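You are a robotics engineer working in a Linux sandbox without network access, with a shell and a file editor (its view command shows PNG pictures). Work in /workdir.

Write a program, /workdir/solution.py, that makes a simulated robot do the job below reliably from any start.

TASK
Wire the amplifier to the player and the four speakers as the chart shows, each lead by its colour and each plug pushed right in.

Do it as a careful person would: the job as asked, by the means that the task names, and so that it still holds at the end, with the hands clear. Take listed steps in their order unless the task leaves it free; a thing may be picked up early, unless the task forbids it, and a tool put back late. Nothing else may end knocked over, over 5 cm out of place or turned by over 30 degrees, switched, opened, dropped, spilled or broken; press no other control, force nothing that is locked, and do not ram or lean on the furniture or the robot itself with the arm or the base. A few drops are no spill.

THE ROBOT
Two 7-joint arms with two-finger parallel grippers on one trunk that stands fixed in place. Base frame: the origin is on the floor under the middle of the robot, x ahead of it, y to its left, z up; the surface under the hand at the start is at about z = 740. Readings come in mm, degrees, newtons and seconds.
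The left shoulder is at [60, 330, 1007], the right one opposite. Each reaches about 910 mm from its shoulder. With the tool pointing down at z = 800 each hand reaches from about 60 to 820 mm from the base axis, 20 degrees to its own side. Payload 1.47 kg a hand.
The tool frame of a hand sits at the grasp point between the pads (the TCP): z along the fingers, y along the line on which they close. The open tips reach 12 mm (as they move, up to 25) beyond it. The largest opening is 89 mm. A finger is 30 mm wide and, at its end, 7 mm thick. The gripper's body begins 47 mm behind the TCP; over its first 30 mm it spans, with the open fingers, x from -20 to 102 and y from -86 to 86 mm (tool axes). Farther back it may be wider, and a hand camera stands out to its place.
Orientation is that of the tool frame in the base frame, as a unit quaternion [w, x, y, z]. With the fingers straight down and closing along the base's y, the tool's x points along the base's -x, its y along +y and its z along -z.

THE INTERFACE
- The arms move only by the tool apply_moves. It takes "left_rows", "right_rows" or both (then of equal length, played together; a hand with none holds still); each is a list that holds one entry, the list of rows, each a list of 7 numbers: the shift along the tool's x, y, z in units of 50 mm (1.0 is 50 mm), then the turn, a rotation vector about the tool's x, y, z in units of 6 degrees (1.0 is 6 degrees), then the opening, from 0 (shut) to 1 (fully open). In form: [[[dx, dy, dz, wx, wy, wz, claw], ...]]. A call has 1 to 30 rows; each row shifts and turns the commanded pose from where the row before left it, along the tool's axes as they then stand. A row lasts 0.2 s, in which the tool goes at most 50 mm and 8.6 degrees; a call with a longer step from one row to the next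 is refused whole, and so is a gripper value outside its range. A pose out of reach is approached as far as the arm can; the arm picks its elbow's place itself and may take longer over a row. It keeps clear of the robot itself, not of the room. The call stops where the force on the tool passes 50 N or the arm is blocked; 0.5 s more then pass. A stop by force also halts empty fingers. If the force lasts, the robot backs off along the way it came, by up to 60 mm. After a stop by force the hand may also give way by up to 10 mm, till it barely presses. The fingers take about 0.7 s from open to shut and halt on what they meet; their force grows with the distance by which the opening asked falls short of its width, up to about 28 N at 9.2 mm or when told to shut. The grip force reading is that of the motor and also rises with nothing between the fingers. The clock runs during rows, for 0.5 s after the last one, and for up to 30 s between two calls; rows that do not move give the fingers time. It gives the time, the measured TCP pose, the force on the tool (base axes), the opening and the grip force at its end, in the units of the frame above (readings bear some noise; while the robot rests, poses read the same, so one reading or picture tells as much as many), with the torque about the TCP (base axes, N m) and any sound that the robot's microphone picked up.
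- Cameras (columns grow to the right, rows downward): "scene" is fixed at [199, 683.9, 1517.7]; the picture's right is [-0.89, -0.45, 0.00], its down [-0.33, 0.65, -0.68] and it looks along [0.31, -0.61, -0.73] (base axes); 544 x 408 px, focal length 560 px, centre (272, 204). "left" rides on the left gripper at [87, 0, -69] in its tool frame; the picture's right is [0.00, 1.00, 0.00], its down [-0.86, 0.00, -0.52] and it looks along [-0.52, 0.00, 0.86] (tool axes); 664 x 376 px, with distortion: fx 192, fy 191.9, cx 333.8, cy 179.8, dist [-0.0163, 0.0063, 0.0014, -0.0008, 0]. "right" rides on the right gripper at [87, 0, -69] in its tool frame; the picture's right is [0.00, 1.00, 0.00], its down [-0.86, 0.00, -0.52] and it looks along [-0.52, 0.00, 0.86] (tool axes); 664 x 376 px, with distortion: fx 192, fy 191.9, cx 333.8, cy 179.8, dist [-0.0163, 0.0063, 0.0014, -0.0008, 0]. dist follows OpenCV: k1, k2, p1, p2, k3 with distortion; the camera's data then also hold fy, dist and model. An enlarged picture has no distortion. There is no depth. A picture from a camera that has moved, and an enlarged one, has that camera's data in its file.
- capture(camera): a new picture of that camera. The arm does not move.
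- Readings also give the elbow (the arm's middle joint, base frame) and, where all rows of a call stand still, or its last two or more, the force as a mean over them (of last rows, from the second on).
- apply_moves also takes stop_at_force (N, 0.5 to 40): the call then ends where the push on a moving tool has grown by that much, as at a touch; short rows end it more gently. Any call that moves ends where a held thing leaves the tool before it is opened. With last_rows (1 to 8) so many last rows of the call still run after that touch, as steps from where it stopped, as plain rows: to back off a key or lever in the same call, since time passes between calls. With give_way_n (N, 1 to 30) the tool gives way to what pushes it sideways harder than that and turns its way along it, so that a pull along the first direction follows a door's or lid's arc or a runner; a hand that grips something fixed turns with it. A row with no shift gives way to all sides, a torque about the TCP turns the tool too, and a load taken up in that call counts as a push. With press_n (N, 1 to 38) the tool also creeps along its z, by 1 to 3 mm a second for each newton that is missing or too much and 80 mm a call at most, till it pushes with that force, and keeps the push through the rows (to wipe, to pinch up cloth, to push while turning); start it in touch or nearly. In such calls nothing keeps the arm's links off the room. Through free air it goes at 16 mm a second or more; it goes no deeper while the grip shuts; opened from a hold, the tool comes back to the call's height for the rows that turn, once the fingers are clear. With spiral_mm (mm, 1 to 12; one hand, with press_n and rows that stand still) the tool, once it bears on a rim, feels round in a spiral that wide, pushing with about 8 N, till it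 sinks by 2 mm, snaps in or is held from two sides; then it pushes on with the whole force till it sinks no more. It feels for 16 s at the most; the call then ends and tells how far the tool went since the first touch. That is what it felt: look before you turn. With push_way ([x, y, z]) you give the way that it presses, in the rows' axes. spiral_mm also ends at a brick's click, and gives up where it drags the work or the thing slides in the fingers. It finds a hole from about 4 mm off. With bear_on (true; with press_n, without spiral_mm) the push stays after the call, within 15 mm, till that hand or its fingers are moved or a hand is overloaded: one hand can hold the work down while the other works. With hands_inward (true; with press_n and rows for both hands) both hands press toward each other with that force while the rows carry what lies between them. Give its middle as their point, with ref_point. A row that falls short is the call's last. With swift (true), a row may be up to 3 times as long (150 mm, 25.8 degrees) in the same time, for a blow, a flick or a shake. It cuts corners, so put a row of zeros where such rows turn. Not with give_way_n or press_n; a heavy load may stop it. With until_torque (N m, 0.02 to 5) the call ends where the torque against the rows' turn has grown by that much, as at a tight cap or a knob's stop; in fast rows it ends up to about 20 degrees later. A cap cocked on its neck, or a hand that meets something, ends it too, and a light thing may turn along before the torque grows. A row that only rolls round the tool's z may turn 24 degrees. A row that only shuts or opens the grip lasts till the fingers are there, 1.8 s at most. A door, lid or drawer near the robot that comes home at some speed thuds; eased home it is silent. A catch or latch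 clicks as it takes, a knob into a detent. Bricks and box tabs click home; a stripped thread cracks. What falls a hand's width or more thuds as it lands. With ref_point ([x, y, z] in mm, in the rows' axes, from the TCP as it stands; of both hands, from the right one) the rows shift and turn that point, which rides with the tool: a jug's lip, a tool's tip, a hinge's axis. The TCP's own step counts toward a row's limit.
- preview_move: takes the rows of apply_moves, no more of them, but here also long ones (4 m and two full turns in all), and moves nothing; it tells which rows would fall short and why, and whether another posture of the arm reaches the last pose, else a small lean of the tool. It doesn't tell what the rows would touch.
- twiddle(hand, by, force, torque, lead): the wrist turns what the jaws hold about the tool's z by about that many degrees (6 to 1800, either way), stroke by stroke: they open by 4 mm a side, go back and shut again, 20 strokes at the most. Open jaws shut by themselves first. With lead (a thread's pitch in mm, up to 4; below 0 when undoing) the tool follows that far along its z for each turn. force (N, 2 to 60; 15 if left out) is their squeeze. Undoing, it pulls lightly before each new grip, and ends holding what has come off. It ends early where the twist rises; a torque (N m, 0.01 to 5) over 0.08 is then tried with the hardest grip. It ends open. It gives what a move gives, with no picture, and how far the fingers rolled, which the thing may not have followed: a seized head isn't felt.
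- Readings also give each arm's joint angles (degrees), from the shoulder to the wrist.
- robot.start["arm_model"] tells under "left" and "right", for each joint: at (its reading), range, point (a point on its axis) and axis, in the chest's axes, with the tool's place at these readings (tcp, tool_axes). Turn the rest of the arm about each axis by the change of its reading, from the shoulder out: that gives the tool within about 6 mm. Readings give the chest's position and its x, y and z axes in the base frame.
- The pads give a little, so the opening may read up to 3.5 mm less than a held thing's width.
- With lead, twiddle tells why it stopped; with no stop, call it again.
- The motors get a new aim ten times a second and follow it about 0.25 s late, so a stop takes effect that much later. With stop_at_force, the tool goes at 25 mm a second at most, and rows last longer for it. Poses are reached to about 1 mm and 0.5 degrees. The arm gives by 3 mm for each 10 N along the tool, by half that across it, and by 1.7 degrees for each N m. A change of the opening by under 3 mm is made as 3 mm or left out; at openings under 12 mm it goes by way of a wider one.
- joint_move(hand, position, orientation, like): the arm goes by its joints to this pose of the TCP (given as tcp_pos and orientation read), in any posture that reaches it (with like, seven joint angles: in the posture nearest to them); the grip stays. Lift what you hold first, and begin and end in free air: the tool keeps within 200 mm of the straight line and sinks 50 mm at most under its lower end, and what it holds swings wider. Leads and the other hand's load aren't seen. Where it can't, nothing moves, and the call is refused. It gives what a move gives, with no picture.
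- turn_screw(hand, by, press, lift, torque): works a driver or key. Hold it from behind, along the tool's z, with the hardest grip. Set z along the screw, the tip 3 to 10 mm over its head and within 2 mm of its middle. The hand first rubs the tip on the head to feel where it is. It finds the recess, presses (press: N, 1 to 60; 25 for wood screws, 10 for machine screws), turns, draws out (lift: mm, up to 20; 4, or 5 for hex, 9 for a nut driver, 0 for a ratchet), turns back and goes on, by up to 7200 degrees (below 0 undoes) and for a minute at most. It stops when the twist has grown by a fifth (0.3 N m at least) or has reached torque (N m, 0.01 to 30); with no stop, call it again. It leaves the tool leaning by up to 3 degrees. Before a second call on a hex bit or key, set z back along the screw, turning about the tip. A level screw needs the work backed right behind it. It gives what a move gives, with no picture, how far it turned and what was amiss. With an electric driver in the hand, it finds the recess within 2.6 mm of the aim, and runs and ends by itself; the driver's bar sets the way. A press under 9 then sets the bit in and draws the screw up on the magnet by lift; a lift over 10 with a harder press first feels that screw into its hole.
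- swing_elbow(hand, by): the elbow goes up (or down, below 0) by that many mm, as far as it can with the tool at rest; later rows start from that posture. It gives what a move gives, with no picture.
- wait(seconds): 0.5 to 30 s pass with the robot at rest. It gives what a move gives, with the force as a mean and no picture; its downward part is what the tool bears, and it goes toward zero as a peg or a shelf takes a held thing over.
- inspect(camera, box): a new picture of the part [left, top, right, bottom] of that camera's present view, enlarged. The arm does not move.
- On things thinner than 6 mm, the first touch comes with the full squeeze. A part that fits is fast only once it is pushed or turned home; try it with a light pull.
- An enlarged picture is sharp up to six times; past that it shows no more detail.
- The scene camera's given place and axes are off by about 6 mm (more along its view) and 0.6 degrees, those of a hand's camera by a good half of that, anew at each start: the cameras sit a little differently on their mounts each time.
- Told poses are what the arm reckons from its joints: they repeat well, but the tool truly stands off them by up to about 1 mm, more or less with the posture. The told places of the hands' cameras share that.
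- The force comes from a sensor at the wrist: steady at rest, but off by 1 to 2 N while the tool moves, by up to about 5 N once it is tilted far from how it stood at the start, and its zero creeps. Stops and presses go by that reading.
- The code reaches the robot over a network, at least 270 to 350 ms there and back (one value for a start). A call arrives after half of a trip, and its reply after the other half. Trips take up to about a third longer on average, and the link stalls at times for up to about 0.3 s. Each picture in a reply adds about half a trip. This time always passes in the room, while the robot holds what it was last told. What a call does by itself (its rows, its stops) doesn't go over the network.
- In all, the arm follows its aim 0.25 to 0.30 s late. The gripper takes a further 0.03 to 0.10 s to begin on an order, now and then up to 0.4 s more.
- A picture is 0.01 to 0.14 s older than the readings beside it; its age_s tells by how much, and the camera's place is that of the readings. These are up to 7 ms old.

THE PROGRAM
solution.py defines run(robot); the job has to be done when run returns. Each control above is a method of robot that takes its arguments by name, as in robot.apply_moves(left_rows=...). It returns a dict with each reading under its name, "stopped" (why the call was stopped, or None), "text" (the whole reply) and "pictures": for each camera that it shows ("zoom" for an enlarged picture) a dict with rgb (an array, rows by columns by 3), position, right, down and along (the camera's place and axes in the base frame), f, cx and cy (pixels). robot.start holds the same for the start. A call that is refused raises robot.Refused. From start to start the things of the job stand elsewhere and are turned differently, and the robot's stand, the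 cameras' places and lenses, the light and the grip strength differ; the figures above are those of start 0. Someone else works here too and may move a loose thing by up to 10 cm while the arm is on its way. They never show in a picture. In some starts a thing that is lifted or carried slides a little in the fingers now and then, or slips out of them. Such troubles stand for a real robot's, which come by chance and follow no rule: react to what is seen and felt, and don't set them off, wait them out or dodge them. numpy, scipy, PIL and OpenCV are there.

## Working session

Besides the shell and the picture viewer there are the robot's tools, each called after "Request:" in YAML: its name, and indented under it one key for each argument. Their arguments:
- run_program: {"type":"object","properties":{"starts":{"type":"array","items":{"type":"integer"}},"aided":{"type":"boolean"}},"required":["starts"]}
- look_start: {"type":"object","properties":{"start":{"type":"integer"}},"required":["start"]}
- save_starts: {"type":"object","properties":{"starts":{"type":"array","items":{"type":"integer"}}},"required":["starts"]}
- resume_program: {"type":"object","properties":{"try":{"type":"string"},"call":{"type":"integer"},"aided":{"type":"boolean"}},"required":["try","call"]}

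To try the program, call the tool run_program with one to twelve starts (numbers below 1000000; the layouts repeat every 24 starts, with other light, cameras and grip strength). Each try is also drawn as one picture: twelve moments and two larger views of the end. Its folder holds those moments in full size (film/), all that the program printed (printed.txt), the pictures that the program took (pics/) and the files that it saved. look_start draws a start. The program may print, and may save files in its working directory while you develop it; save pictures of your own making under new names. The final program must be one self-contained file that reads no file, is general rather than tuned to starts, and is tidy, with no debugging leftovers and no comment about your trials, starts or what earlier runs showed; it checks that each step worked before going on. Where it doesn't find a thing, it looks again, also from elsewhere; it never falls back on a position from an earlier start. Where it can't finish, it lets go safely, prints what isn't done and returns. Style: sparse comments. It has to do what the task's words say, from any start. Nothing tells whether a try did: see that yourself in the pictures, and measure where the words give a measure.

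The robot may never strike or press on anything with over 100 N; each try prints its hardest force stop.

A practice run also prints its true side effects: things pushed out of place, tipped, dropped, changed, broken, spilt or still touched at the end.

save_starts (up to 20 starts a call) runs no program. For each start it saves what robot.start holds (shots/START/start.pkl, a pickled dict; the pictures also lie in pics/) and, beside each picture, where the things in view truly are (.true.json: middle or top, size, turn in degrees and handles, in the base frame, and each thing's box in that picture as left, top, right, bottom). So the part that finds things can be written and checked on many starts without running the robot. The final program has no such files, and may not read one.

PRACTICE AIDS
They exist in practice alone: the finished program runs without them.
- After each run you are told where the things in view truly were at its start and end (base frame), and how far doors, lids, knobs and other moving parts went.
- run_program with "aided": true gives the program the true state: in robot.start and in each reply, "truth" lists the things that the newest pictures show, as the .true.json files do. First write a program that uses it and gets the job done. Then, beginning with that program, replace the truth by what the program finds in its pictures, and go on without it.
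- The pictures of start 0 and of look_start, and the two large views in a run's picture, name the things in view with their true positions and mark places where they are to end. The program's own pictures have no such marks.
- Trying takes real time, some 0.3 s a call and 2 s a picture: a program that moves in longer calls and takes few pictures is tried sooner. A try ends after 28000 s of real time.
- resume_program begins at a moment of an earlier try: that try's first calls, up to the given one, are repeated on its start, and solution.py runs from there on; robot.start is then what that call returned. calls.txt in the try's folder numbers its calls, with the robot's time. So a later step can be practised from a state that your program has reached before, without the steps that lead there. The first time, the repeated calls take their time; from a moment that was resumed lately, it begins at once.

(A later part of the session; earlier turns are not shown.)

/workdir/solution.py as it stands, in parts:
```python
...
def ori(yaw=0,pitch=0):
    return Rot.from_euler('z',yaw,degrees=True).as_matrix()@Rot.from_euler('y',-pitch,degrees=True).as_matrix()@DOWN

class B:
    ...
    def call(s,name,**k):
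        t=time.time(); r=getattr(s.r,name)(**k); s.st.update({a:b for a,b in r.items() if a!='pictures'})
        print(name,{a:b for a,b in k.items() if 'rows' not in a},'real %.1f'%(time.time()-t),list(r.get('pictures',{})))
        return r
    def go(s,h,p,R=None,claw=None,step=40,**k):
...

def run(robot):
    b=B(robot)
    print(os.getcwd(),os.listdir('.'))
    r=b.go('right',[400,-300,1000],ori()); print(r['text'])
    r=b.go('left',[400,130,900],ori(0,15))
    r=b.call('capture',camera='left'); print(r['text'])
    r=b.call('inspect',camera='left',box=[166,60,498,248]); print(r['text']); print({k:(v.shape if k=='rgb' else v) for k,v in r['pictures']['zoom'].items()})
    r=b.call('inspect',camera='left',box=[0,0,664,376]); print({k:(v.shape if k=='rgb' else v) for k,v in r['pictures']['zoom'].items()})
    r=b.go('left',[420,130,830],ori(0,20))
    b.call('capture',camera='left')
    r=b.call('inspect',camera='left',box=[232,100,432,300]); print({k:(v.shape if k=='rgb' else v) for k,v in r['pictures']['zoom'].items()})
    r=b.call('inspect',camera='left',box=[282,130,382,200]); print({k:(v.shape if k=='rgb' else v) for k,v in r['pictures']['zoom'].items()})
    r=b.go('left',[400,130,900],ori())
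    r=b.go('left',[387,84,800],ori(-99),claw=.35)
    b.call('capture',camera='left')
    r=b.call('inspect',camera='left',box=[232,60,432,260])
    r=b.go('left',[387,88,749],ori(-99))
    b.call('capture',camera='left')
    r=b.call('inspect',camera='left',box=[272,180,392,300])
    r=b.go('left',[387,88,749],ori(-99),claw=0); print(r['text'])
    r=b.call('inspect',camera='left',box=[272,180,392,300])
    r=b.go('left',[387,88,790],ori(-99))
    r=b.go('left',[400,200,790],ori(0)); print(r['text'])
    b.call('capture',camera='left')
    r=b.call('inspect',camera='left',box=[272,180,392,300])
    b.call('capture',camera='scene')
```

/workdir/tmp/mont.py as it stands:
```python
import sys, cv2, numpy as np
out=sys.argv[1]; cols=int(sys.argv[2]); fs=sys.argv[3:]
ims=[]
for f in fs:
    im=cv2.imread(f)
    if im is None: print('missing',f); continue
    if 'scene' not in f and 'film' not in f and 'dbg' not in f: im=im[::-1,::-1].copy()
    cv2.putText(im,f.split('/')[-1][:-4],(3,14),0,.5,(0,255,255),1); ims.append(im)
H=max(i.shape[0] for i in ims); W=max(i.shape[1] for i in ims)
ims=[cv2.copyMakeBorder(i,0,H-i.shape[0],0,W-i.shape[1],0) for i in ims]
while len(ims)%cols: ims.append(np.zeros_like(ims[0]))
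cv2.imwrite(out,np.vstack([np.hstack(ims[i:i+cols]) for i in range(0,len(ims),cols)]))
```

View /workdir/tmp/m0.png

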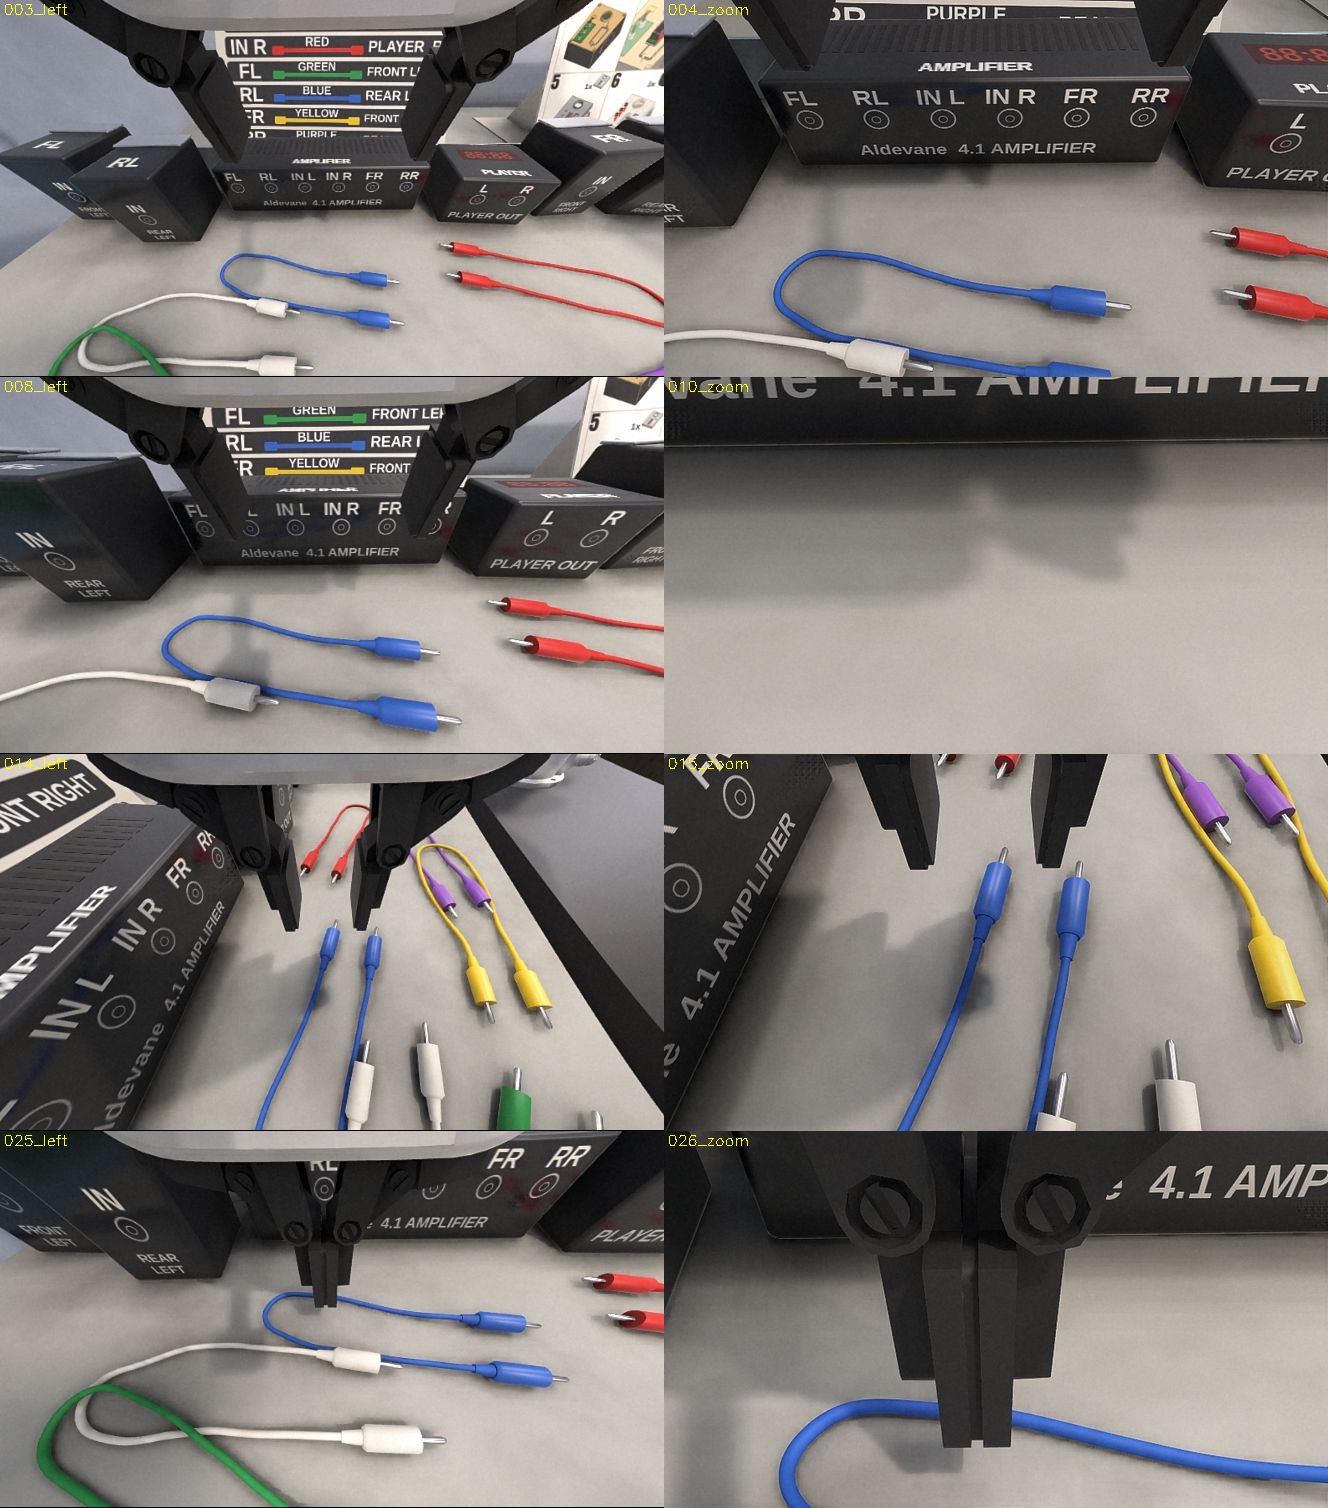

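```bash
cd /workdir; cat > tmp/lib.py <<'E'
import cv2, numpy as np, json, pickle
def load(f):
    f=f[:-4] if f.endswith('.png') else f
    p=json.load(open(f+'.json'))
    for k in ('position','right','down','along','dist'):
        if k in p: p[k]=np.array(p[k],float)
    p['rgb']=cv2.imread(f+'.png')[...,::-1].copy(); return p
def proj(p,P):
    d=np.asarray(P,float)-p['position']; z=d@p['along']; x=d@p['right']/z; y=d@p['down']/z
    if 'dist' in p:
        k1,k2,p1,p2,k3=p['dist']; r=x*x+y*y; g=1+k1*r+k2*r*r+k3*r**3
        x,y=x*g+2*p1*x*y+p2*(r+2*x*x), y*g+p1*(r+2*y*y)+2*p2*x*y
    return np.stack([p['f']*x+p['cx'],p.get('fy',p['f'])*y+p['cy']],-1),z
def ray(p,uv):
    K=np.array([[p['f'],0,p['cx']],[0,p.get('fy',p['f']),p['cy']],[0,0,1.]])
    x,y=cv2.undistortPoints(np.array([[uv]],float),K,p.get('dist',np.zeros(5)))[0,0]
    d=p['along']+x*p['right']+y*p['down']; return d/np.linalg.norm(d)
def tri(obs):
    A=np.zeros((3,3)); b=np.zeros(3)
    for p,uv in obs:
        d=ray(p,uv); M=np.eye(3)-np.outer(d,d); A+=M; b+=M@p['position']
    return np.linalg.solve(A,b)
def onz(p,uv,z):
    d=ray(p,uv); return p['position']+d*(z-p['position'][2])/d[2]
def plane(p,o,ex,ey,w,h,s):
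    a=np.arange(w[0],w[1],s); b=np.arange(h[0],h[1],s)
    P=np.array(o,float)+a[None,:,None]*np.array(ex)+b[:,None,None]*np.array(ey)
    uv,d=proj(p,P); uv[d<=0]=-9
    return cv2.remap(p['rgb'],uv[...,0].astype('f4')-.5,uv[...,1].astype('f4')-.5,cv2.INTER_CUBIC)
E
python3 - <<'E'
import sys; sys.path.insert(0,'tmp')
from lib import *
D='runs/003_start0/pics/'
a=load(D+'003_left'); b=load(D+'008_left'); c=load(D+'025_left'); z=load(D+'004_zoom')
F=lambda u,v,r=0:(664-u,376-(v-377*r))
print('INR',tri([(a,F(339,187)),(b,F(342,526,1))]))
print('FL',tri([(a,F(238,187)),(b,F(205,528,1))]))
print('PL',tri([(a,F(478,199)),(b,F(537,537,1))]))
print('PR',tri([(a,F(518,200)),(b,F(595,537,1))]))
print('RL',tri([(a,F(148,219)),(b,F(58,561,1)),(c,F(130,1229,3))]))
print('RLcorner',onz(a,F(141,241),740),onz(a,F(200,241),740),onz(b,F(66,601,1),740),onz(b,F(160,599,1),740))
print('ampcorner',onz(a,F(228,209),740),onz(a,F(416,209),740),onz(b,F(194,564,1),740),onz(b,F(441,564,1),740))
print('RLtop',tri([(a,F(74,190)),(b,F(-50,500,1))]),tri([(a,F(165,190)),(b,F(90,484,1))]))
E
```

```text
INR [477.59625473 118.25283996 787.40247026]
FL [479.50030573 245.89535346 784.85320654]
PL [456.44246695 -43.58590757 787.66389709]
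PR [454.14493103 -88.38284077 788.5123264 ]
RL [424.95906361 322.55756575 787.14825883]
RLcorner [428.43968265 363.84662281 740.        ] [429.17972869 290.35172522 740.        ] [428.14802812 361.11105712 740.        ] [430.80985717 280.53691925 740.        ]
ampcorner [483.00701532 276.11760396 740.        ] [484.3960645    5.45723904 740.        ] [483.41159011 279.00334379 740.        ] [483.28286712   7.32299462 740.        ]
RLtop [437.91625484 375.49889754 820.15396646] [420.84302437 264.3414788  836.57204563]
```

```bash
cd /workdir; python3 - <<'E'
s=open('solution.py').read()
open('tmp/base.py','w').write(s[:s.index('def run(')])
E
cat tmp/base.py > solution.py; cat >> solution.py <<'E'
def zoom(b,h,box=(0,0,664,376)): return b.call('inspect',camera=h,box=list(box))
def run(robot):
    b=B(robot)
    b.go('right',[400,-300,1000],ori())
    b.go('left',[380,322,900],ori(0,10),claw=0); zoom(b,'left',(182,0,482,170)); zoom(b,'left',(182,100,482,270))
    b.go('left',[395,322,812],ori(0,0))
    for x in range(410,500,15):
        r=b.go('left',[x,322,812],ori(),stop_at_force=20,step=5); print(r['text'].split('\n')[-3:])
        if r['stopped']: break
    zoom(b,'left')
    b.go('left',[420,322,812],ori())
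    b.go('left',[420,322,900],ori())
    b.go('left',[430,140,900],ori(0,10)); zoom(b,'left',(182,100,482,270))
    b.go('left',[450,140,812],ori())
    for x in range(465,530,10):
        r=b.go('left',[x,140,812],ori(),stop_at_force=20,step=5)
        if r['stopped']: break
    b.go('left',[420,140,812],ori())
    b.go('left',[420,300,950],ori()); zoom(b,'left')
    b.go('right',[400,-66,900],ori(0,10),claw=0);  zoom(b,'right',(182,100,482,270))
    b.go('right',[425,-66,812],ori())
    for x in range(440,530,10):
        r=b.go('right',[x,-66,812],ori(),stop_at_force=20,step=5)
        if r['stopped']: break
    b.go('right',[420,-66,812],ori())
    b.go('right',[420,-66,950],ori()); zoom(b,'right')
    b.call('capture',camera='scene')
E
```

```text
(no output)
```

Request:
run_program:
  starts: [0]

```text
start 0: the program ran to its end; ended at 51 s after 36 calls; force stops 0; side effects: none; picture: runs/004_start0/film.png
truly, at the start (base frame, mm): white audio lead middle [344.0, 271.0, 743.0]; white jack plug middle [361.0, 181.0, 746.0], turned 170.0 degrees; white jack plug middle [320.0, 167.0, 746.0], turned -2.0 degrees; red audio lead middle [380.0, -115.0, 743.0]; red jack plug middle [420.0, -23.0, 746.0], turned -14.0 degrees; red jack plug middle [385.0, -15.0, 746.0], turned 167.0 degrees; green audio lead middle [307.0, 281.0, 744.0]; green jack plug middle [279.0, 187.0, 746.0], turned 154.0 degrees; green jack plug middle [247.0, 203.0, 746.0], turned 152.0 degrees; blue audio lead middle [388.0, 181.0, 743.0]; blue jack plug middle [387.0, 84.0, 746.0], turned 171.0 degrees; blue jack plug middle [351.0, 89.0, 746.0], turned -9.0 degrees; yellow audio lead middle [261.0, 5.0, 744.0]; yellow jack plug middle [273.0, 114.0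, 746.0], turned -177.0 degrees; yellow jack plug middle [237.0, 114.0, 746.0], turned -1.0 degrees; purple audio lead middle [292.0, -102.0, 742.0]
truly, at the end (base frame, mm): white audio lead middle [344.0, 271.0, 743.0]; white jack plug middle [361.0, 181.0, 746.0], turned 170.0 degrees; white jack plug middle [320.0, 167.0, 746.0], turned -2.0 degrees; red audio lead middle [380.0, -115.0, 743.0]; red jack plug middle [420.0, -23.0, 746.0], turned -14.0 degrees; red jack plug middle [385.0, -15.0, 746.0], turned 167.0 degrees; green audio lead middle [307.0, 281.0, 744.0]; green jack plug middle [279.0, 187.0, 746.0], turned 154.0 degrees; green jack plug middle [247.0, 203.0, 746.0], turned 152.0 degrees; blue audio lead middle [388.0, 181.0, 743.0]; blue jack plug middle [387.0, 84.0, 746.0], turned 171.0 degrees; blue jack plug middle [351.0, 89.0, 746.0], turned -9.0 degrees; yellow audio lead middle [261.0, 5.0, 744.0]; yellow jack plug middle [273.0, 114.0, 746.0], turned -177.0 degrees; yellow jack plug middle [237.0, 114.0, 746.0], turned -1.0 degrees; purple audio lead middle [292.0, -102.0, 742.0]
e on the tool changed by as much as was asked; the commanded pose now lies on the row's line, as far along as the tool got [-2.4, -0.8, 1.4] 0.0 28.0 [139.1, -28.4, -113.0, 129.4, -37.7, 45.5, -128.4]
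apply_moves {} real 1.2 []
 -> [420. 140. 812.] [420.5, 140.1, 811.7] None [0.1, 0.1, -0.5] 0.0 29.2 [128.0, -20.7, -101.5, 140.3, -32.9, 39.5, -127.7]
apply_moves {} real 1.3 []
 -> [420. 300. 950.] [419.6, 298.9, 951.6] None [0.2, -0.3, 0.0] 0.0 31.3 [74.1, -42.3, -58.3, 137.0, -37.0, 72.7, -143.2]
inspect {'camera': 'left', 'box': [0, 0, 664, 376]} real 1.0 ['zoom']
apply_moves {} real 1.9 []
 -> [400. -66. 900.] [400.6, -67.3, 900.3] None [0.3, 0.1, 0.0] 0.0 34.9 [34.8, -7.4, 5.1, 139.1, -8.7, 40.8, -133.7]
inspect {'camera': 'right', 'box': [182, 100, 482, 270]} real 1.0 ['zoom']
apply_moves {} real 1.3 []
 -> [425. -66. 812.] [424.0, -65.8, 812.3] None [-0.2, -0.1, 0.2] 0.0 37.7 [32.4, 10.7, 3.7, 132.2, -1.6, 37.3, -142.7]
apply_moves {'stop_at_force': 20} real 0.9 []
 -> [440. -66. 812.] [440.5, -65.4, 811.0] None [0.1, 0.0, 0.2] 0.0 39.4 [31.2, 13.0, 3.5, 129.2, -0.9, 37.9, -144.5]
apply_moves {'stop_at_force': 20} real 0.8 []
 -> [450. -66. 812.] [449.2, -66.4, 812.1] None [-1.8, 0.6, -0.5] 0.0 40.6 [30.7, 13.8, 3.4, 127.7, -0.9, 38.6, -145.3]
apply_moves {'stop_at_force': 20} real 1.2 []
 -> [460. -66. 812.] [460.7, -65.9, 812.6] None [-2.1, 0.1, 1.1] 0.0 42.1 [30.4, 15.1, 3.1, 125.8, -1.7, 38.9, -145.7]
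apply_moves {'stop_at_force': 20} real 1.1 []
 -> [470. -66. 812.] [469.3, -66.0, 811.8] None [-1.8, 0.1, 0.3] 0.0 43.4 [30.0, 16.5, 3.0, 123.9, -1.6, 39.7, -145.9]
apply_moves {'stop_at_force': 20} real 1.5 []
 -> [480. -66. 812.] [471.4, -66.1, 811.3] None [-18.9, -3.7, 5.9] 0.0 44.9 [29.7, 17.1, 3.1, 123.1, -1.8, 40.3, -146.2]
apply_moves {'stop_at_force': 20} real 1.6 []
 -> [490. -66. 812.] [471.3, -66.1, 811.4] stopped in row 4 (right hand): the force on the tool changed by as much as was asked; the commanded pose now lies on the row's line, as far along as the tool got [-3.5, -1.2, 1.3] 0.0 46.4 [29.3, 16.9, 3.5, 123.3, -1.4, 40.1, -146.6]
apply_moves {} real 1.6 []
 -> [420. -66. 812.] [420.9, -65.4, 810.7] None [0.0, -0.1, -0.2] 0.0 48.5 [31.1, 10.1, 5.2, 133.6, -1.6, 35.6, -142.1]
apply_moves {} real 1.0 []
 -> [420. -66. 950.] [419.8, -65.9, 950.3] None [0.2, -0.3, 0.0] 0.0 50.1 [30.0, -3.5, 6.1, 123.8, 0.6, 59.5, -144.1]
inspect {'camera': 'right', 'box': [0, 0, 664, 376]} real 0.9 ['zoom']
capture {'camera': 'scene'} real 0.9 ['scene']
```

```bash
cd /workdir; grep -e "->" runs/004_start0/printed.txt | cut -c1-130 | head -24; cd runs/004_start0/pics;  python3 /workdir/tmp/mont.py /workdir/tmp/m0.png 2 *zoom.png $(ls *scene.png | tail -1)
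```

```text
 -> [ 400. -300. 1000.] [399.4, -300.9, 1000.3] None [0.2, -0.1, 0.2] 88.8 2.3 [23.9, -27.8, -16.1, 136.6, -7.8, 70.3, -167.9]
 -> [380. 322. 900.] [379.8, 322.3, 900.2] None [-0.4, 0.3, -0.4] 0.0 4.2 [59.2, -55.7, -55.3, 156.9, -53.1, 62.8, -138.0]
 -> [395. 322. 812.] [395.6, 321.8, 812.1] None [0.2, -0.2, -0.3] 0.0 6.7 [78.7, -40.2, -80.9, 151.1, -54.5, 52.1, -138.6]
 -> [410. 322. 812.] [409.8, 322.6, 811.5] None [0.9, -0.3, 0.0] 0.0 8.2 [82.0, -39.7, -84.0, 148.7, -54.2, 51.3, -139.4]
 -> [425. 322. 812.] [424.7, 322.3, 812.0] None [-0.7, 0.6, -0.2] 0.0 9.8 [86.3, -38.9, -87.0, 145.7, -53.5, 51.4, -139.7]
 -> [440. 322. 812.] [440.4, 321.3, 812.4] None [-1.3, 0.0, -0.3] 0.0 11.5 [90.7, -38.5, -90.2, 142.7, -53.0, 51.6, -140.1]
 -> [455. 322. 812.] [454.2, 322.3, 811.9] None [-1.0, -0.2, -0.1] 0.0 13.0 [93.8, -38.9, -93.0, 140.2, -52.9, 51.5, -140.3]
 -> [470. 322. 812.] [469.8, 322.0, 811.9] None [-1.8, 0.2, 0.3] 0.0 14.7 [98.0, -39.8, -96.0, 136.6, -52.5, 52.7, -141.4]
 -> [485. 322. 812.] [469.9, 321.6, 812.0] stopped in row 3 (left hand): the force on the tool changed by as much as was asked; th
 -> [420. 322. 812.] [419.8, 322.0, 811.6] None [0.1, 0.0, 0.1] 0.0 18.0 [84.6, -38.9, -85.9, 146.9, -53.5, 50.8, -139.9]
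 -> [420. 322. 900.] [420.2, 321.5, 901.0] None [0.5, 0.3, -0.1] 0.0 19.4 [74.3, -43.6, -66.4, 142.1, -43.9, 66.2, -143.5]
 -> [430. 140. 900.] [431.1, 140.6, 899.1] None [0.5, 0.1, 0.0] 0.0 21.3 [98.2, -25.6, -66.9, 140.0, -39.0, 49.0, -122.2]
 -> [450. 140. 812.] [449.5, 140.3, 812.1] None [0.0, 0.3, -0.4] 0.0 23.4 [135.9, -24.1, -109.8, 134.1, -34.9, 42.8, -128.5]
 -> [465. 140. 812.] [465.4, 139.6, 812.2] None [-0.1, 0.0, 0.2] 0.0 25.1 [138.7, -27.0, -112.6, 130.5, -36.3, 44.8, -128.8]
 -> [475. 140. 812.] [471.0, 139.4, 811.1] None [-9.2, 0.8, 2.6] 0.0 26.4 [139.6, -28.0, -113.5, 129.4, -37.2, 45.2, -128.8]
 -> [485. 140. 812.] [471.0, 139.6, 811.1] stopped in row 3 (left hand): the force on the tool changed by as much as was asked; th
 -> [420. 140. 812.] [420.5, 140.1, 811.7] None [0.1, 0.1, -0.5] 0.0 29.2 [128.0, -20.7, -101.5, 140.3, -32.9, 39.5, -127.7]
 -> [420. 300. 950.] [419.6, 298.9, 951.6] None [0.2, -0.3, 0.0] 0.0 31.3 [74.1, -42.3, -58.3, 137.0, -37.0, 72.7, -143.2]
 -> [400. -66. 900.] [400.6, -67.3, 900.3] None [0.3, 0.1, 0.0] 0.0 34.9 [34.8, -7.4, 5.1, 139.1, -8.7, 40.8, -133.7]
 -> [425. -66. 812.] [424.0, -65.8, 812.3] None [-0.2, -0.1, 0.2] 0.0 37.7 [32.4, 10.7, 3.7, 132.2, -1.6, 37.3, -142.7]
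 -> [440. -66. 812.] [440.5, -65.4, 811.0] None [0.1, 0.0, 0.2] 0.0 39.4 [31.2, 13.0, 3.5, 129.2, -0.9, 37.9, -144.5]
 -> [450. -66. 812.] [449.2, -66.4, 812.1] None [-1.8, 0.6, -0.5] 0.0 40.6 [30.7, 13.8, 3.4, 127.7, -0.9, 38.6, -145.3]
 -> [460. -66. 812.] [460.7, -65.9, 812.6] None [-2.1, 0.1, 1.1] 0.0 42.1 [30.4, 15.1, 3.1, 125.8, -1.7, 38.9, -145.7]
 -> [470. -66. 812.] [469.3, -66.0, 811.8] None [-1.8, 0.1, 0.3] 0.0 43.4 [30.0, 16.5, 3.0, 123.9, -1.6, 39.7, -145.9]
```

View /workdir/tmp/m0.png

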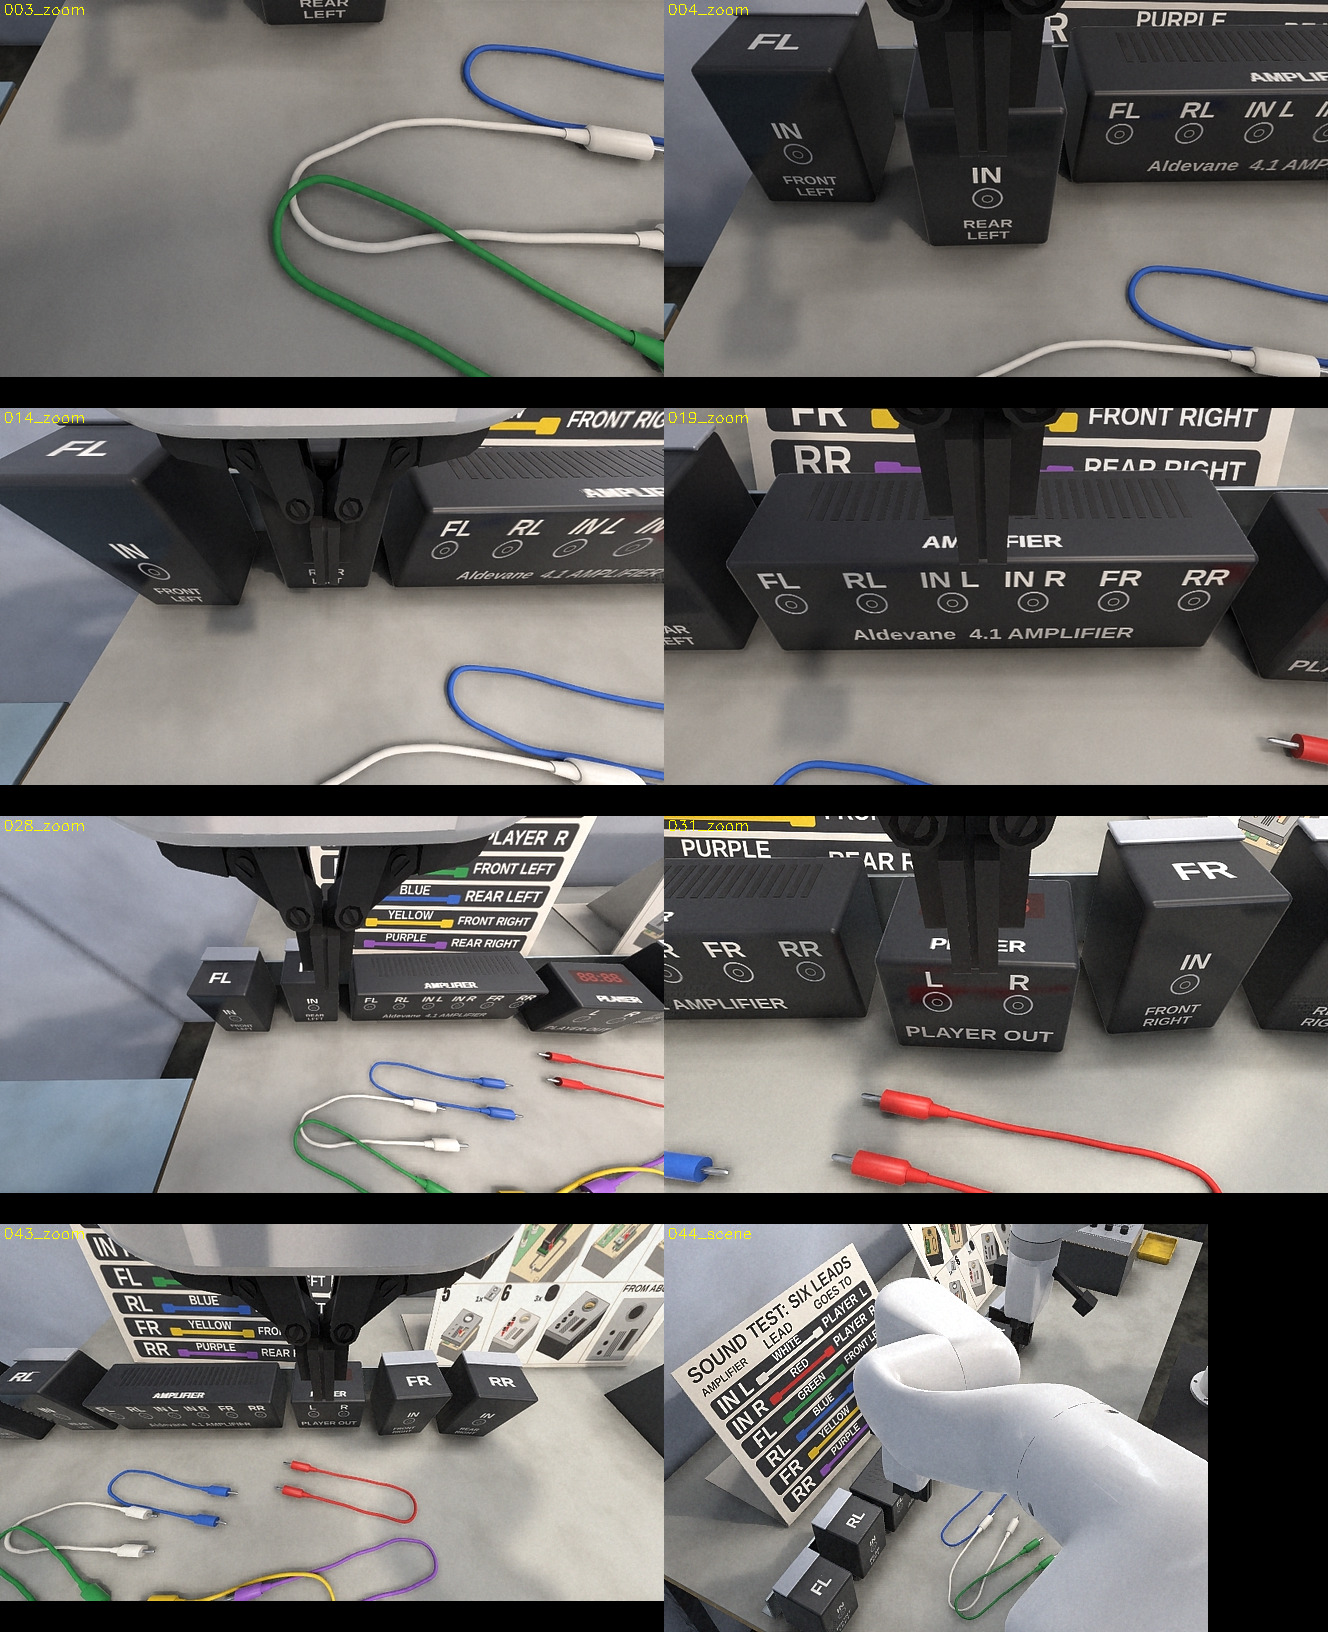

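```bash
cd /workdir; cat tmp/base.py > solution.py; cat >> solution.py <<'E'
def zoom(b,h,box=(0,0,664,376)): return b.call('inspect',camera=h,box=list(box))
def run(robot):
    b=B(robot)
    b.go('right',[400,-300,1000],ori())
    b.go('left',[400,358,960],ori(0,0)); zoom(b,'left',(182,60,482,230))
    b.go('left',[330,358,900],ori(0,10)); zoom(b,'left',(182,100,482,270))
    b.go('left',[330,450,900],ori(-20,10)); zoom(b,'left',(182,100,482,270))
    b.go('left',[414,358,900],ori(0,0)); zoom(b,'left')
    b.go('left',[414,358,835],ori(0,0),stop_at_force=5); zoom(b,'left')
    b.go('left',[414,358,835],ori(0,0),claw=0.6); b.call('wait',seconds=1); print(b.st['text'])
    b.go('left',[414,358,845],ori(0,0)); b.call('wait',seconds=1); print(b.st['text'])
    b.go('left',[414,445,845],ori(0,0))
    b.go('left',[500,445,845],ori(40,0))
    b.go('left',[500,445,835],ori(40,0))
    b.go('left',[500,445,835],ori(40,0),claw=1)
    b.go('left',[500,445,950],ori(40,0))
    b.go('left',[400,400,950],ori(0,0)); zoom(b,'left')
    b.call('capture',camera='scene')
E
```

```text
(no output)
```

Request:
run_program:
  starts: [15]

```text
start 15: the program ran to its end; ended at 32 s after 23 calls; force stops 0; side effects: none; picture: runs/005_start15/film.png
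truly, at the start (base frame, mm): white audio lead middle [351.0, 320.0, 743.0]; white jack plug middle [365.0, 220.0, 746.0], turned 174.0 degrees; white jack plug middle [330.0, 224.0, 746.0], turned 174.0 degrees; red audio lead middle [414.0, -110.0, 743.0]; red jack plug middle [418.0, -10.0, 746.0], turned 8.0 degrees; red jack plug middle [383.0, -15.0, 746.0], turned -172.0 degrees; green audio lead middle [315.0, 196.0, 743.0]; green jack plug middle [320.0, 97.0, 746.0], turned 172.0 degrees; green jack plug middle [284.0, 102.0, 746.0], turned 172.0 degrees; blue audio lead middle [414.0, 187.0, 743.0]; blue jack plug middle [404.0, 90.0, 746.0], turned 165.0 degrees; blue jack plug middle [370.0, 100.0, 746.0], turned 165.0 degrees; yellow audio lead middle [351.0, -87.0, 744.0]; yellow jack plug middle [371.0, 17.0, 746.0], turned 2.0 degrees; yellow jack plug middle [342.0, 29.0, 746.0], turned -177.0 degrees; purple audio lead middle [315.0, -83.0, 744.0]
truly, at the end (base frame, mm): white audio lead middle [351.0, 320.0, 743.0]; white jack plug middle [365.0, 220.0, 746.0], turned 174.0 degrees; white jack plug middle [330.0, 224.0, 746.0], turned 174.0 degrees; red audio lead middle [414.0, -110.0, 743.0]; red jack plug middle [418.0, -10.0, 746.0], turned 8.0 degrees; red jack plug middle [383.0, -15.0, 746.0], turned -172.0 degrees; green audio lead middle [315.0, 196.0, 743.0]; green jack plug middle [320.0, 97.0, 746.0], turned 172.0 degrees; green jack plug middle [284.0, 102.0, 746.0], turned 172.0 degrees; blue audio lead middle [414.0, 187.0, 743.0]; blue jack plug middle [404.0, 90.0, 746.0], turned 165.0 degrees; blue jack plug middle [370.0, 100.0, 746.0], turned 165.0 degrees; yellow audio lead middle [351.0, -87.0, 744.0]; yellow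 jack plug middle [371.0, 17.0, 746.0], turned 2.0 degrees; yellow jack plug middle [342.0, 29.0, 746.0], turned -177.0 degrees; purple audio lead middle [315.0, -83.0, 744.0]
.8, -65.8, 73.6, -136.5]
left_elbow: [65.2, 591.9, 1148.0]
right_tcp_pos: [400.1, -300.1, 999.9]
right_orientation: [0.0, 0.0, 1.0, 0.0]
right_ft_force: [-0.1, -0.1, 0.2]
right_mean force: [0.07, -0.03, 0.09]
right_ft_torque: [0.02, -0.01, 0.0]
right_grip_width: 88.8
right_grasp_force: 0.0
right_joint angles: [3.9, -26.3, 0.9, 136.6, 0.5, 69.7, -175.4]
right_elbow: [-23.0, -335.1, 1293.0]
chest position: [0.1, -0.2, 1006.9]
chest axes: [[1.0, 0.0, 0.0001], [0.0, 1.0, 0.0], [-0.0001, 0.0, 1.0]]
apply_moves {} real 2.0 []
 -> [414. 358. 845.] [413.4, 357.6, 842.6] None [-0.1, -0.3, -5.3] 72.0 18.5 [79.5, -63.4, -78.4, 144.7, -65.4, 74.9, -136.3]
wait {'seconds': 1} real 1.7 []
time_s: 20.3
left_tcp_pos: [413.5, 358.0, 843.5]
left_orientation: [0.002, 0.0, 1.0, 0.001]
left_ft_force: [0.1, 0.0, -5.6]
left_mean force: [0.01, -0.11, -5.59]
left_ft_torque: [0.0, 0.01, -0.01]
left_grip_width: 72.0
left_grasp_force: 27.8
left_joint angles: [79.4, -63.4, -78.2, 144.7, -65.2, 75.0, -136.4]
left_elbow: [62.9, 592.1, 1148.1]
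right_tcp_pos: [400.3, -300.0, 999.8]
right_orientation: [0.0, 0.0, 1.0, 0.0]
right_ft_force: [-0.1, -0.1, 0.0]
right_mean force: [-0.07, -0.16, 0.05]
right_ft_torque: [0.02, -0.01, 0.0]
right_grip_width: 88.8
right_grasp_force: 0.0
right_joint angles: [3.9, -26.3, 0.9, 136.6, 0.5, 69.7, -175.4]
right_elbow: [-23.0, -335.1, 1293.0]
chest position: [0.3, -0.1, 1006.9]
chest axes: [[1.0, 0.0, -0.0001], [0.0, 1.0, -0.0001], [0.0001, 0.0001, 1.0]]
apply_moves {} real 2.4 []
 -> [414. 445. 845.] [414.9, 444.1, 845.7] None [-0.1, 0.0, -5.5] 72.0 22.5 [70.2, -66.0, -79.6, 140.8, -67.0, 77.8, -149.2]
apply_moves {} real 2.6 []
 -> [500. 445. 845.] [498.8, 446.4, 844.9] None [0.1, -0.2, -5.5] 72.0 25.4 [87.9, -58.2, -90.1, 124.6, -62.9, 72.8, -112.0]
apply_moves {} real 1.1 []
 -> [500. 445. 835.] [500.6, 444.5, 836.5] None [0.8, 0.6, -2.0] 72.0 26.4 [88.3, -58.5, -91.3, 125.1, -64.1, 71.3, -110.7]
apply_moves {} real 0.9 []
 -> [500. 445. 835.] [500.2, 444.8, 833.7] None [-0.2, 0.1, 0.0] 88.8 27.4 [89.0, -58.5, -91.9, 124.7, -64.0, 71.7, -111.2]
apply_moves {} real 0.9 []
 -> [500. 445. 950.] [498.9, 445.0, 950.0] None [0.0, 0.1, 0.0] 88.8 29.0 [84.5, -54.1, -76.9, 118.0, -52.6, 83.3, -115.6]
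apply_moves {} real 1.2 []
 -> [400. 400. 950.] [400.3, 400.1, 949.9] None [0.1, 0.0, -0.2] 88.8 31.1 [72.1, -67.5, -61.1, 137.1, -53.9, 91.2, -144.3]
inspect {'camera': 'left', 'box': [0, 0, 664, 376]} real 0.8 ['zoom']
capture {'camera': 'scene'} real 0.6 ['scene']
```

```bash
cd /workdir; grep -e "->" runs/005_start15/printed.txt | cut -c1-130 | head -9; cd runs/005_start15/pics;  python3 /workdir/tmp/mont.py /workdir/tmp/m0.png 2 *zoom.png $(ls *scene.png | tail -1)
```

```text
 -> [ 400. -300. 1000.] [399.4, -300.3, 999.8] None [0.0, -0.2, 0.1] 88.8 2.1 [4.0, -26.5, 0.7, 136.8, 0.5, 69.6, -175.5]
 -> [400. 358. 960.] [399.4, 357.1, 960.3] None [-0.4, -0.1, -0.1] 88.8 3.6 [54.9, -41.0, -50.0, 140.1, -32.1, 72.1, -156.2]
 -> [330. 358. 900.] [330.2, 358.4, 899.9] None [-0.1, -0.2, -0.2] 88.8 5.5 [37.4, -61.8, -44.9, 165.5, -45.5, 63.5, -151.4]
 -> [330. 450. 900.] [330.3, 450.0, 899.5] None [-0.2, -0.2, 0.1] 88.8 7.4 [45.3, -87.8, -62.4, 156.3, -64.1, 88.3, -175.8]
 -> [414. 358. 900.] [414.7, 357.1, 899.3] None [-0.3, 0.1, 0.1] 88.8 9.6 [78.2, -62.4, -69.1, 140.8, -57.1, 81.2, -138.6]
 -> [414. 358. 835.] [413.5, 359.1, 834.7] None [-0.2, 0.0, 0.0] 88.8 13.5 [79.7, -62.9, -80.0, 144.8, -66.0, 73.6, -136.6]
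 -> [414. 358. 835.] [414.0, 357.9, 836.3] None [0.5, -1.2, 4.2] 72.0 15.6 [79.7, -63.1, -79.8, 144.8, -65.8, 73.6, -136.6]
 -> [414. 358. 845.] [413.4, 357.6, 842.6] None [-0.1, -0.3, -5.3] 72.0 18.5 [79.5, -63.4, -78.4, 144.7, -65.4, 74.9, -136.3]
 -> [414. 445. 845.] [414.9, 444.1, 845.7] None [-0.1, 0.0, -5.5] 72.0 22.5 [70.2, -66.0, -79.6, 140.8, -67.0, 77.8, -149.2]
```

View /workdir/tmp/m0.png

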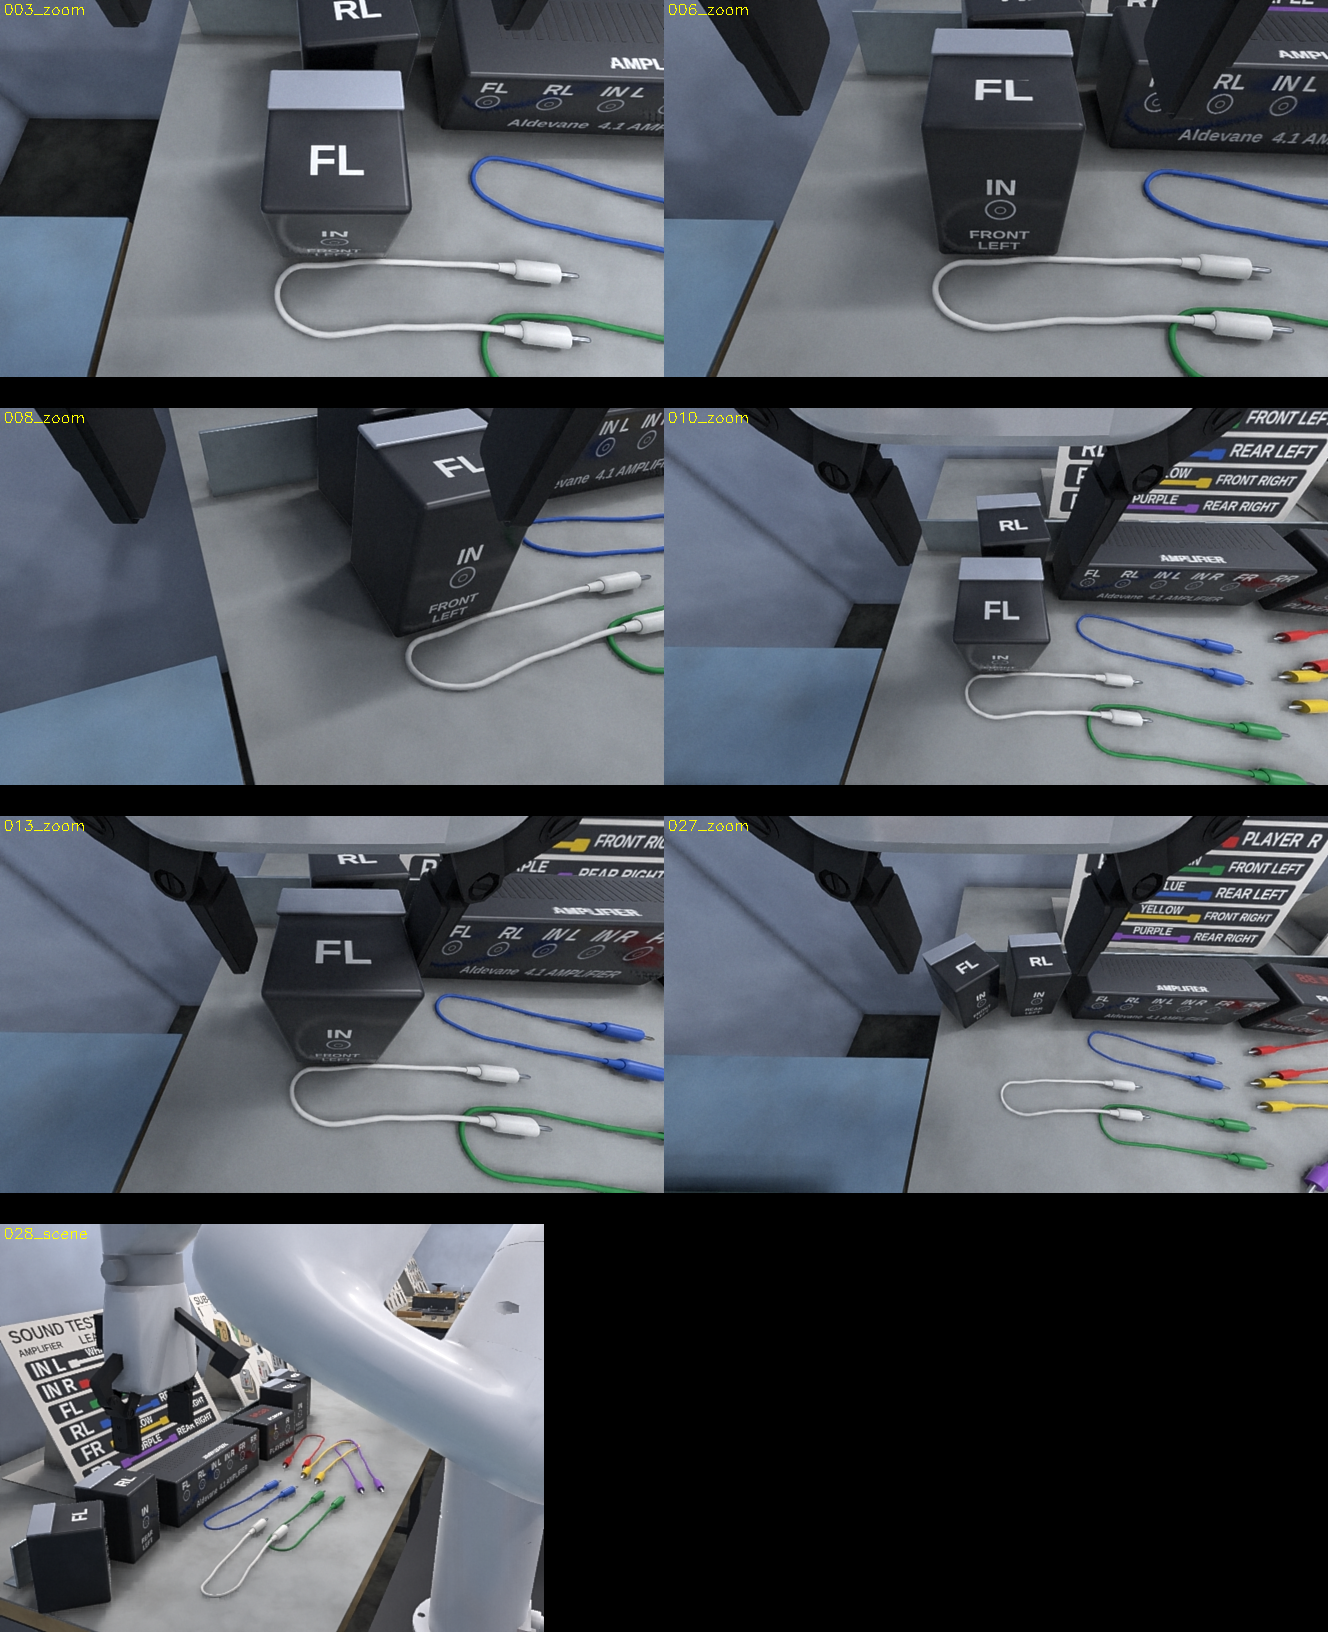

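```bash
cd /workdir; cat tmp/base.py > solution.py; cat >> solution.py <<'E'
def zoom(b,h,box=(0,0,664,376)): return b.call('inspect',camera=h,box=list(box))
def raw(b,h,rows,**k):
    r=b.call('apply_moves',**{h+'_rows':[[list(map(float,x)) for x in rows]]},**k)
    print('  raw',np.round(np.sum(rows,0)[:3]*50,2),r[h+'_tcp_pos'],r[h+'_orientation'],r['stopped'],r[h+'_ft_force'],r[h+'_grip_width'],r['time_s']); return r
def run(robot):
    b=B(robot)
    b.go('left',[380,250,950],ori())
    b.go('right',[380,-50,900],ori())
    for i in range(4): raw(b,'right',[[0,0,0,0,0,0,1]])
    for i in range(6): raw(b,'right',[[0,.01,0,0,0,0,1]])
    for i in range(4): raw(b,'right',[[0,-.1,0,0,0,0,1]])
    for i in range(4): raw(b,'right',[[-.2,0,0,0,0,0,1]]+[[0,0,0,0,0,0,1]]*2)
    for i in range(4): raw(b,'right',[[.2,0,0,0,0,0,1]],stop_at_force=10)
    for i in range(3): raw(b,'right',[[0,0,.01,0,0,0,1]])
    b.go('right',[350,-200,860],ori(0,0))
    for c in (1,.6,.3,.135,0):
        b.go('right',[350,-200,860],ori(),claw=c); b.call('wait',seconds=.5); print(b.st['right_grip_width'])
        zoom(b,'right',(182,170,482,340))
    # other hand looks at the right gripper
    b.go('left',[380,60,880],ori(-60,50))
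    for yaw in (0,-90):
      for c in (1,.3,.135):
        b.go('right',[430,-120,900],ori(yaw),claw=c); b.call('wait',seconds=.5)
        zoom(b,'left',(132,100,532,326))
    b.call('capture',camera='scene')
E
```

```text
(no output)
```

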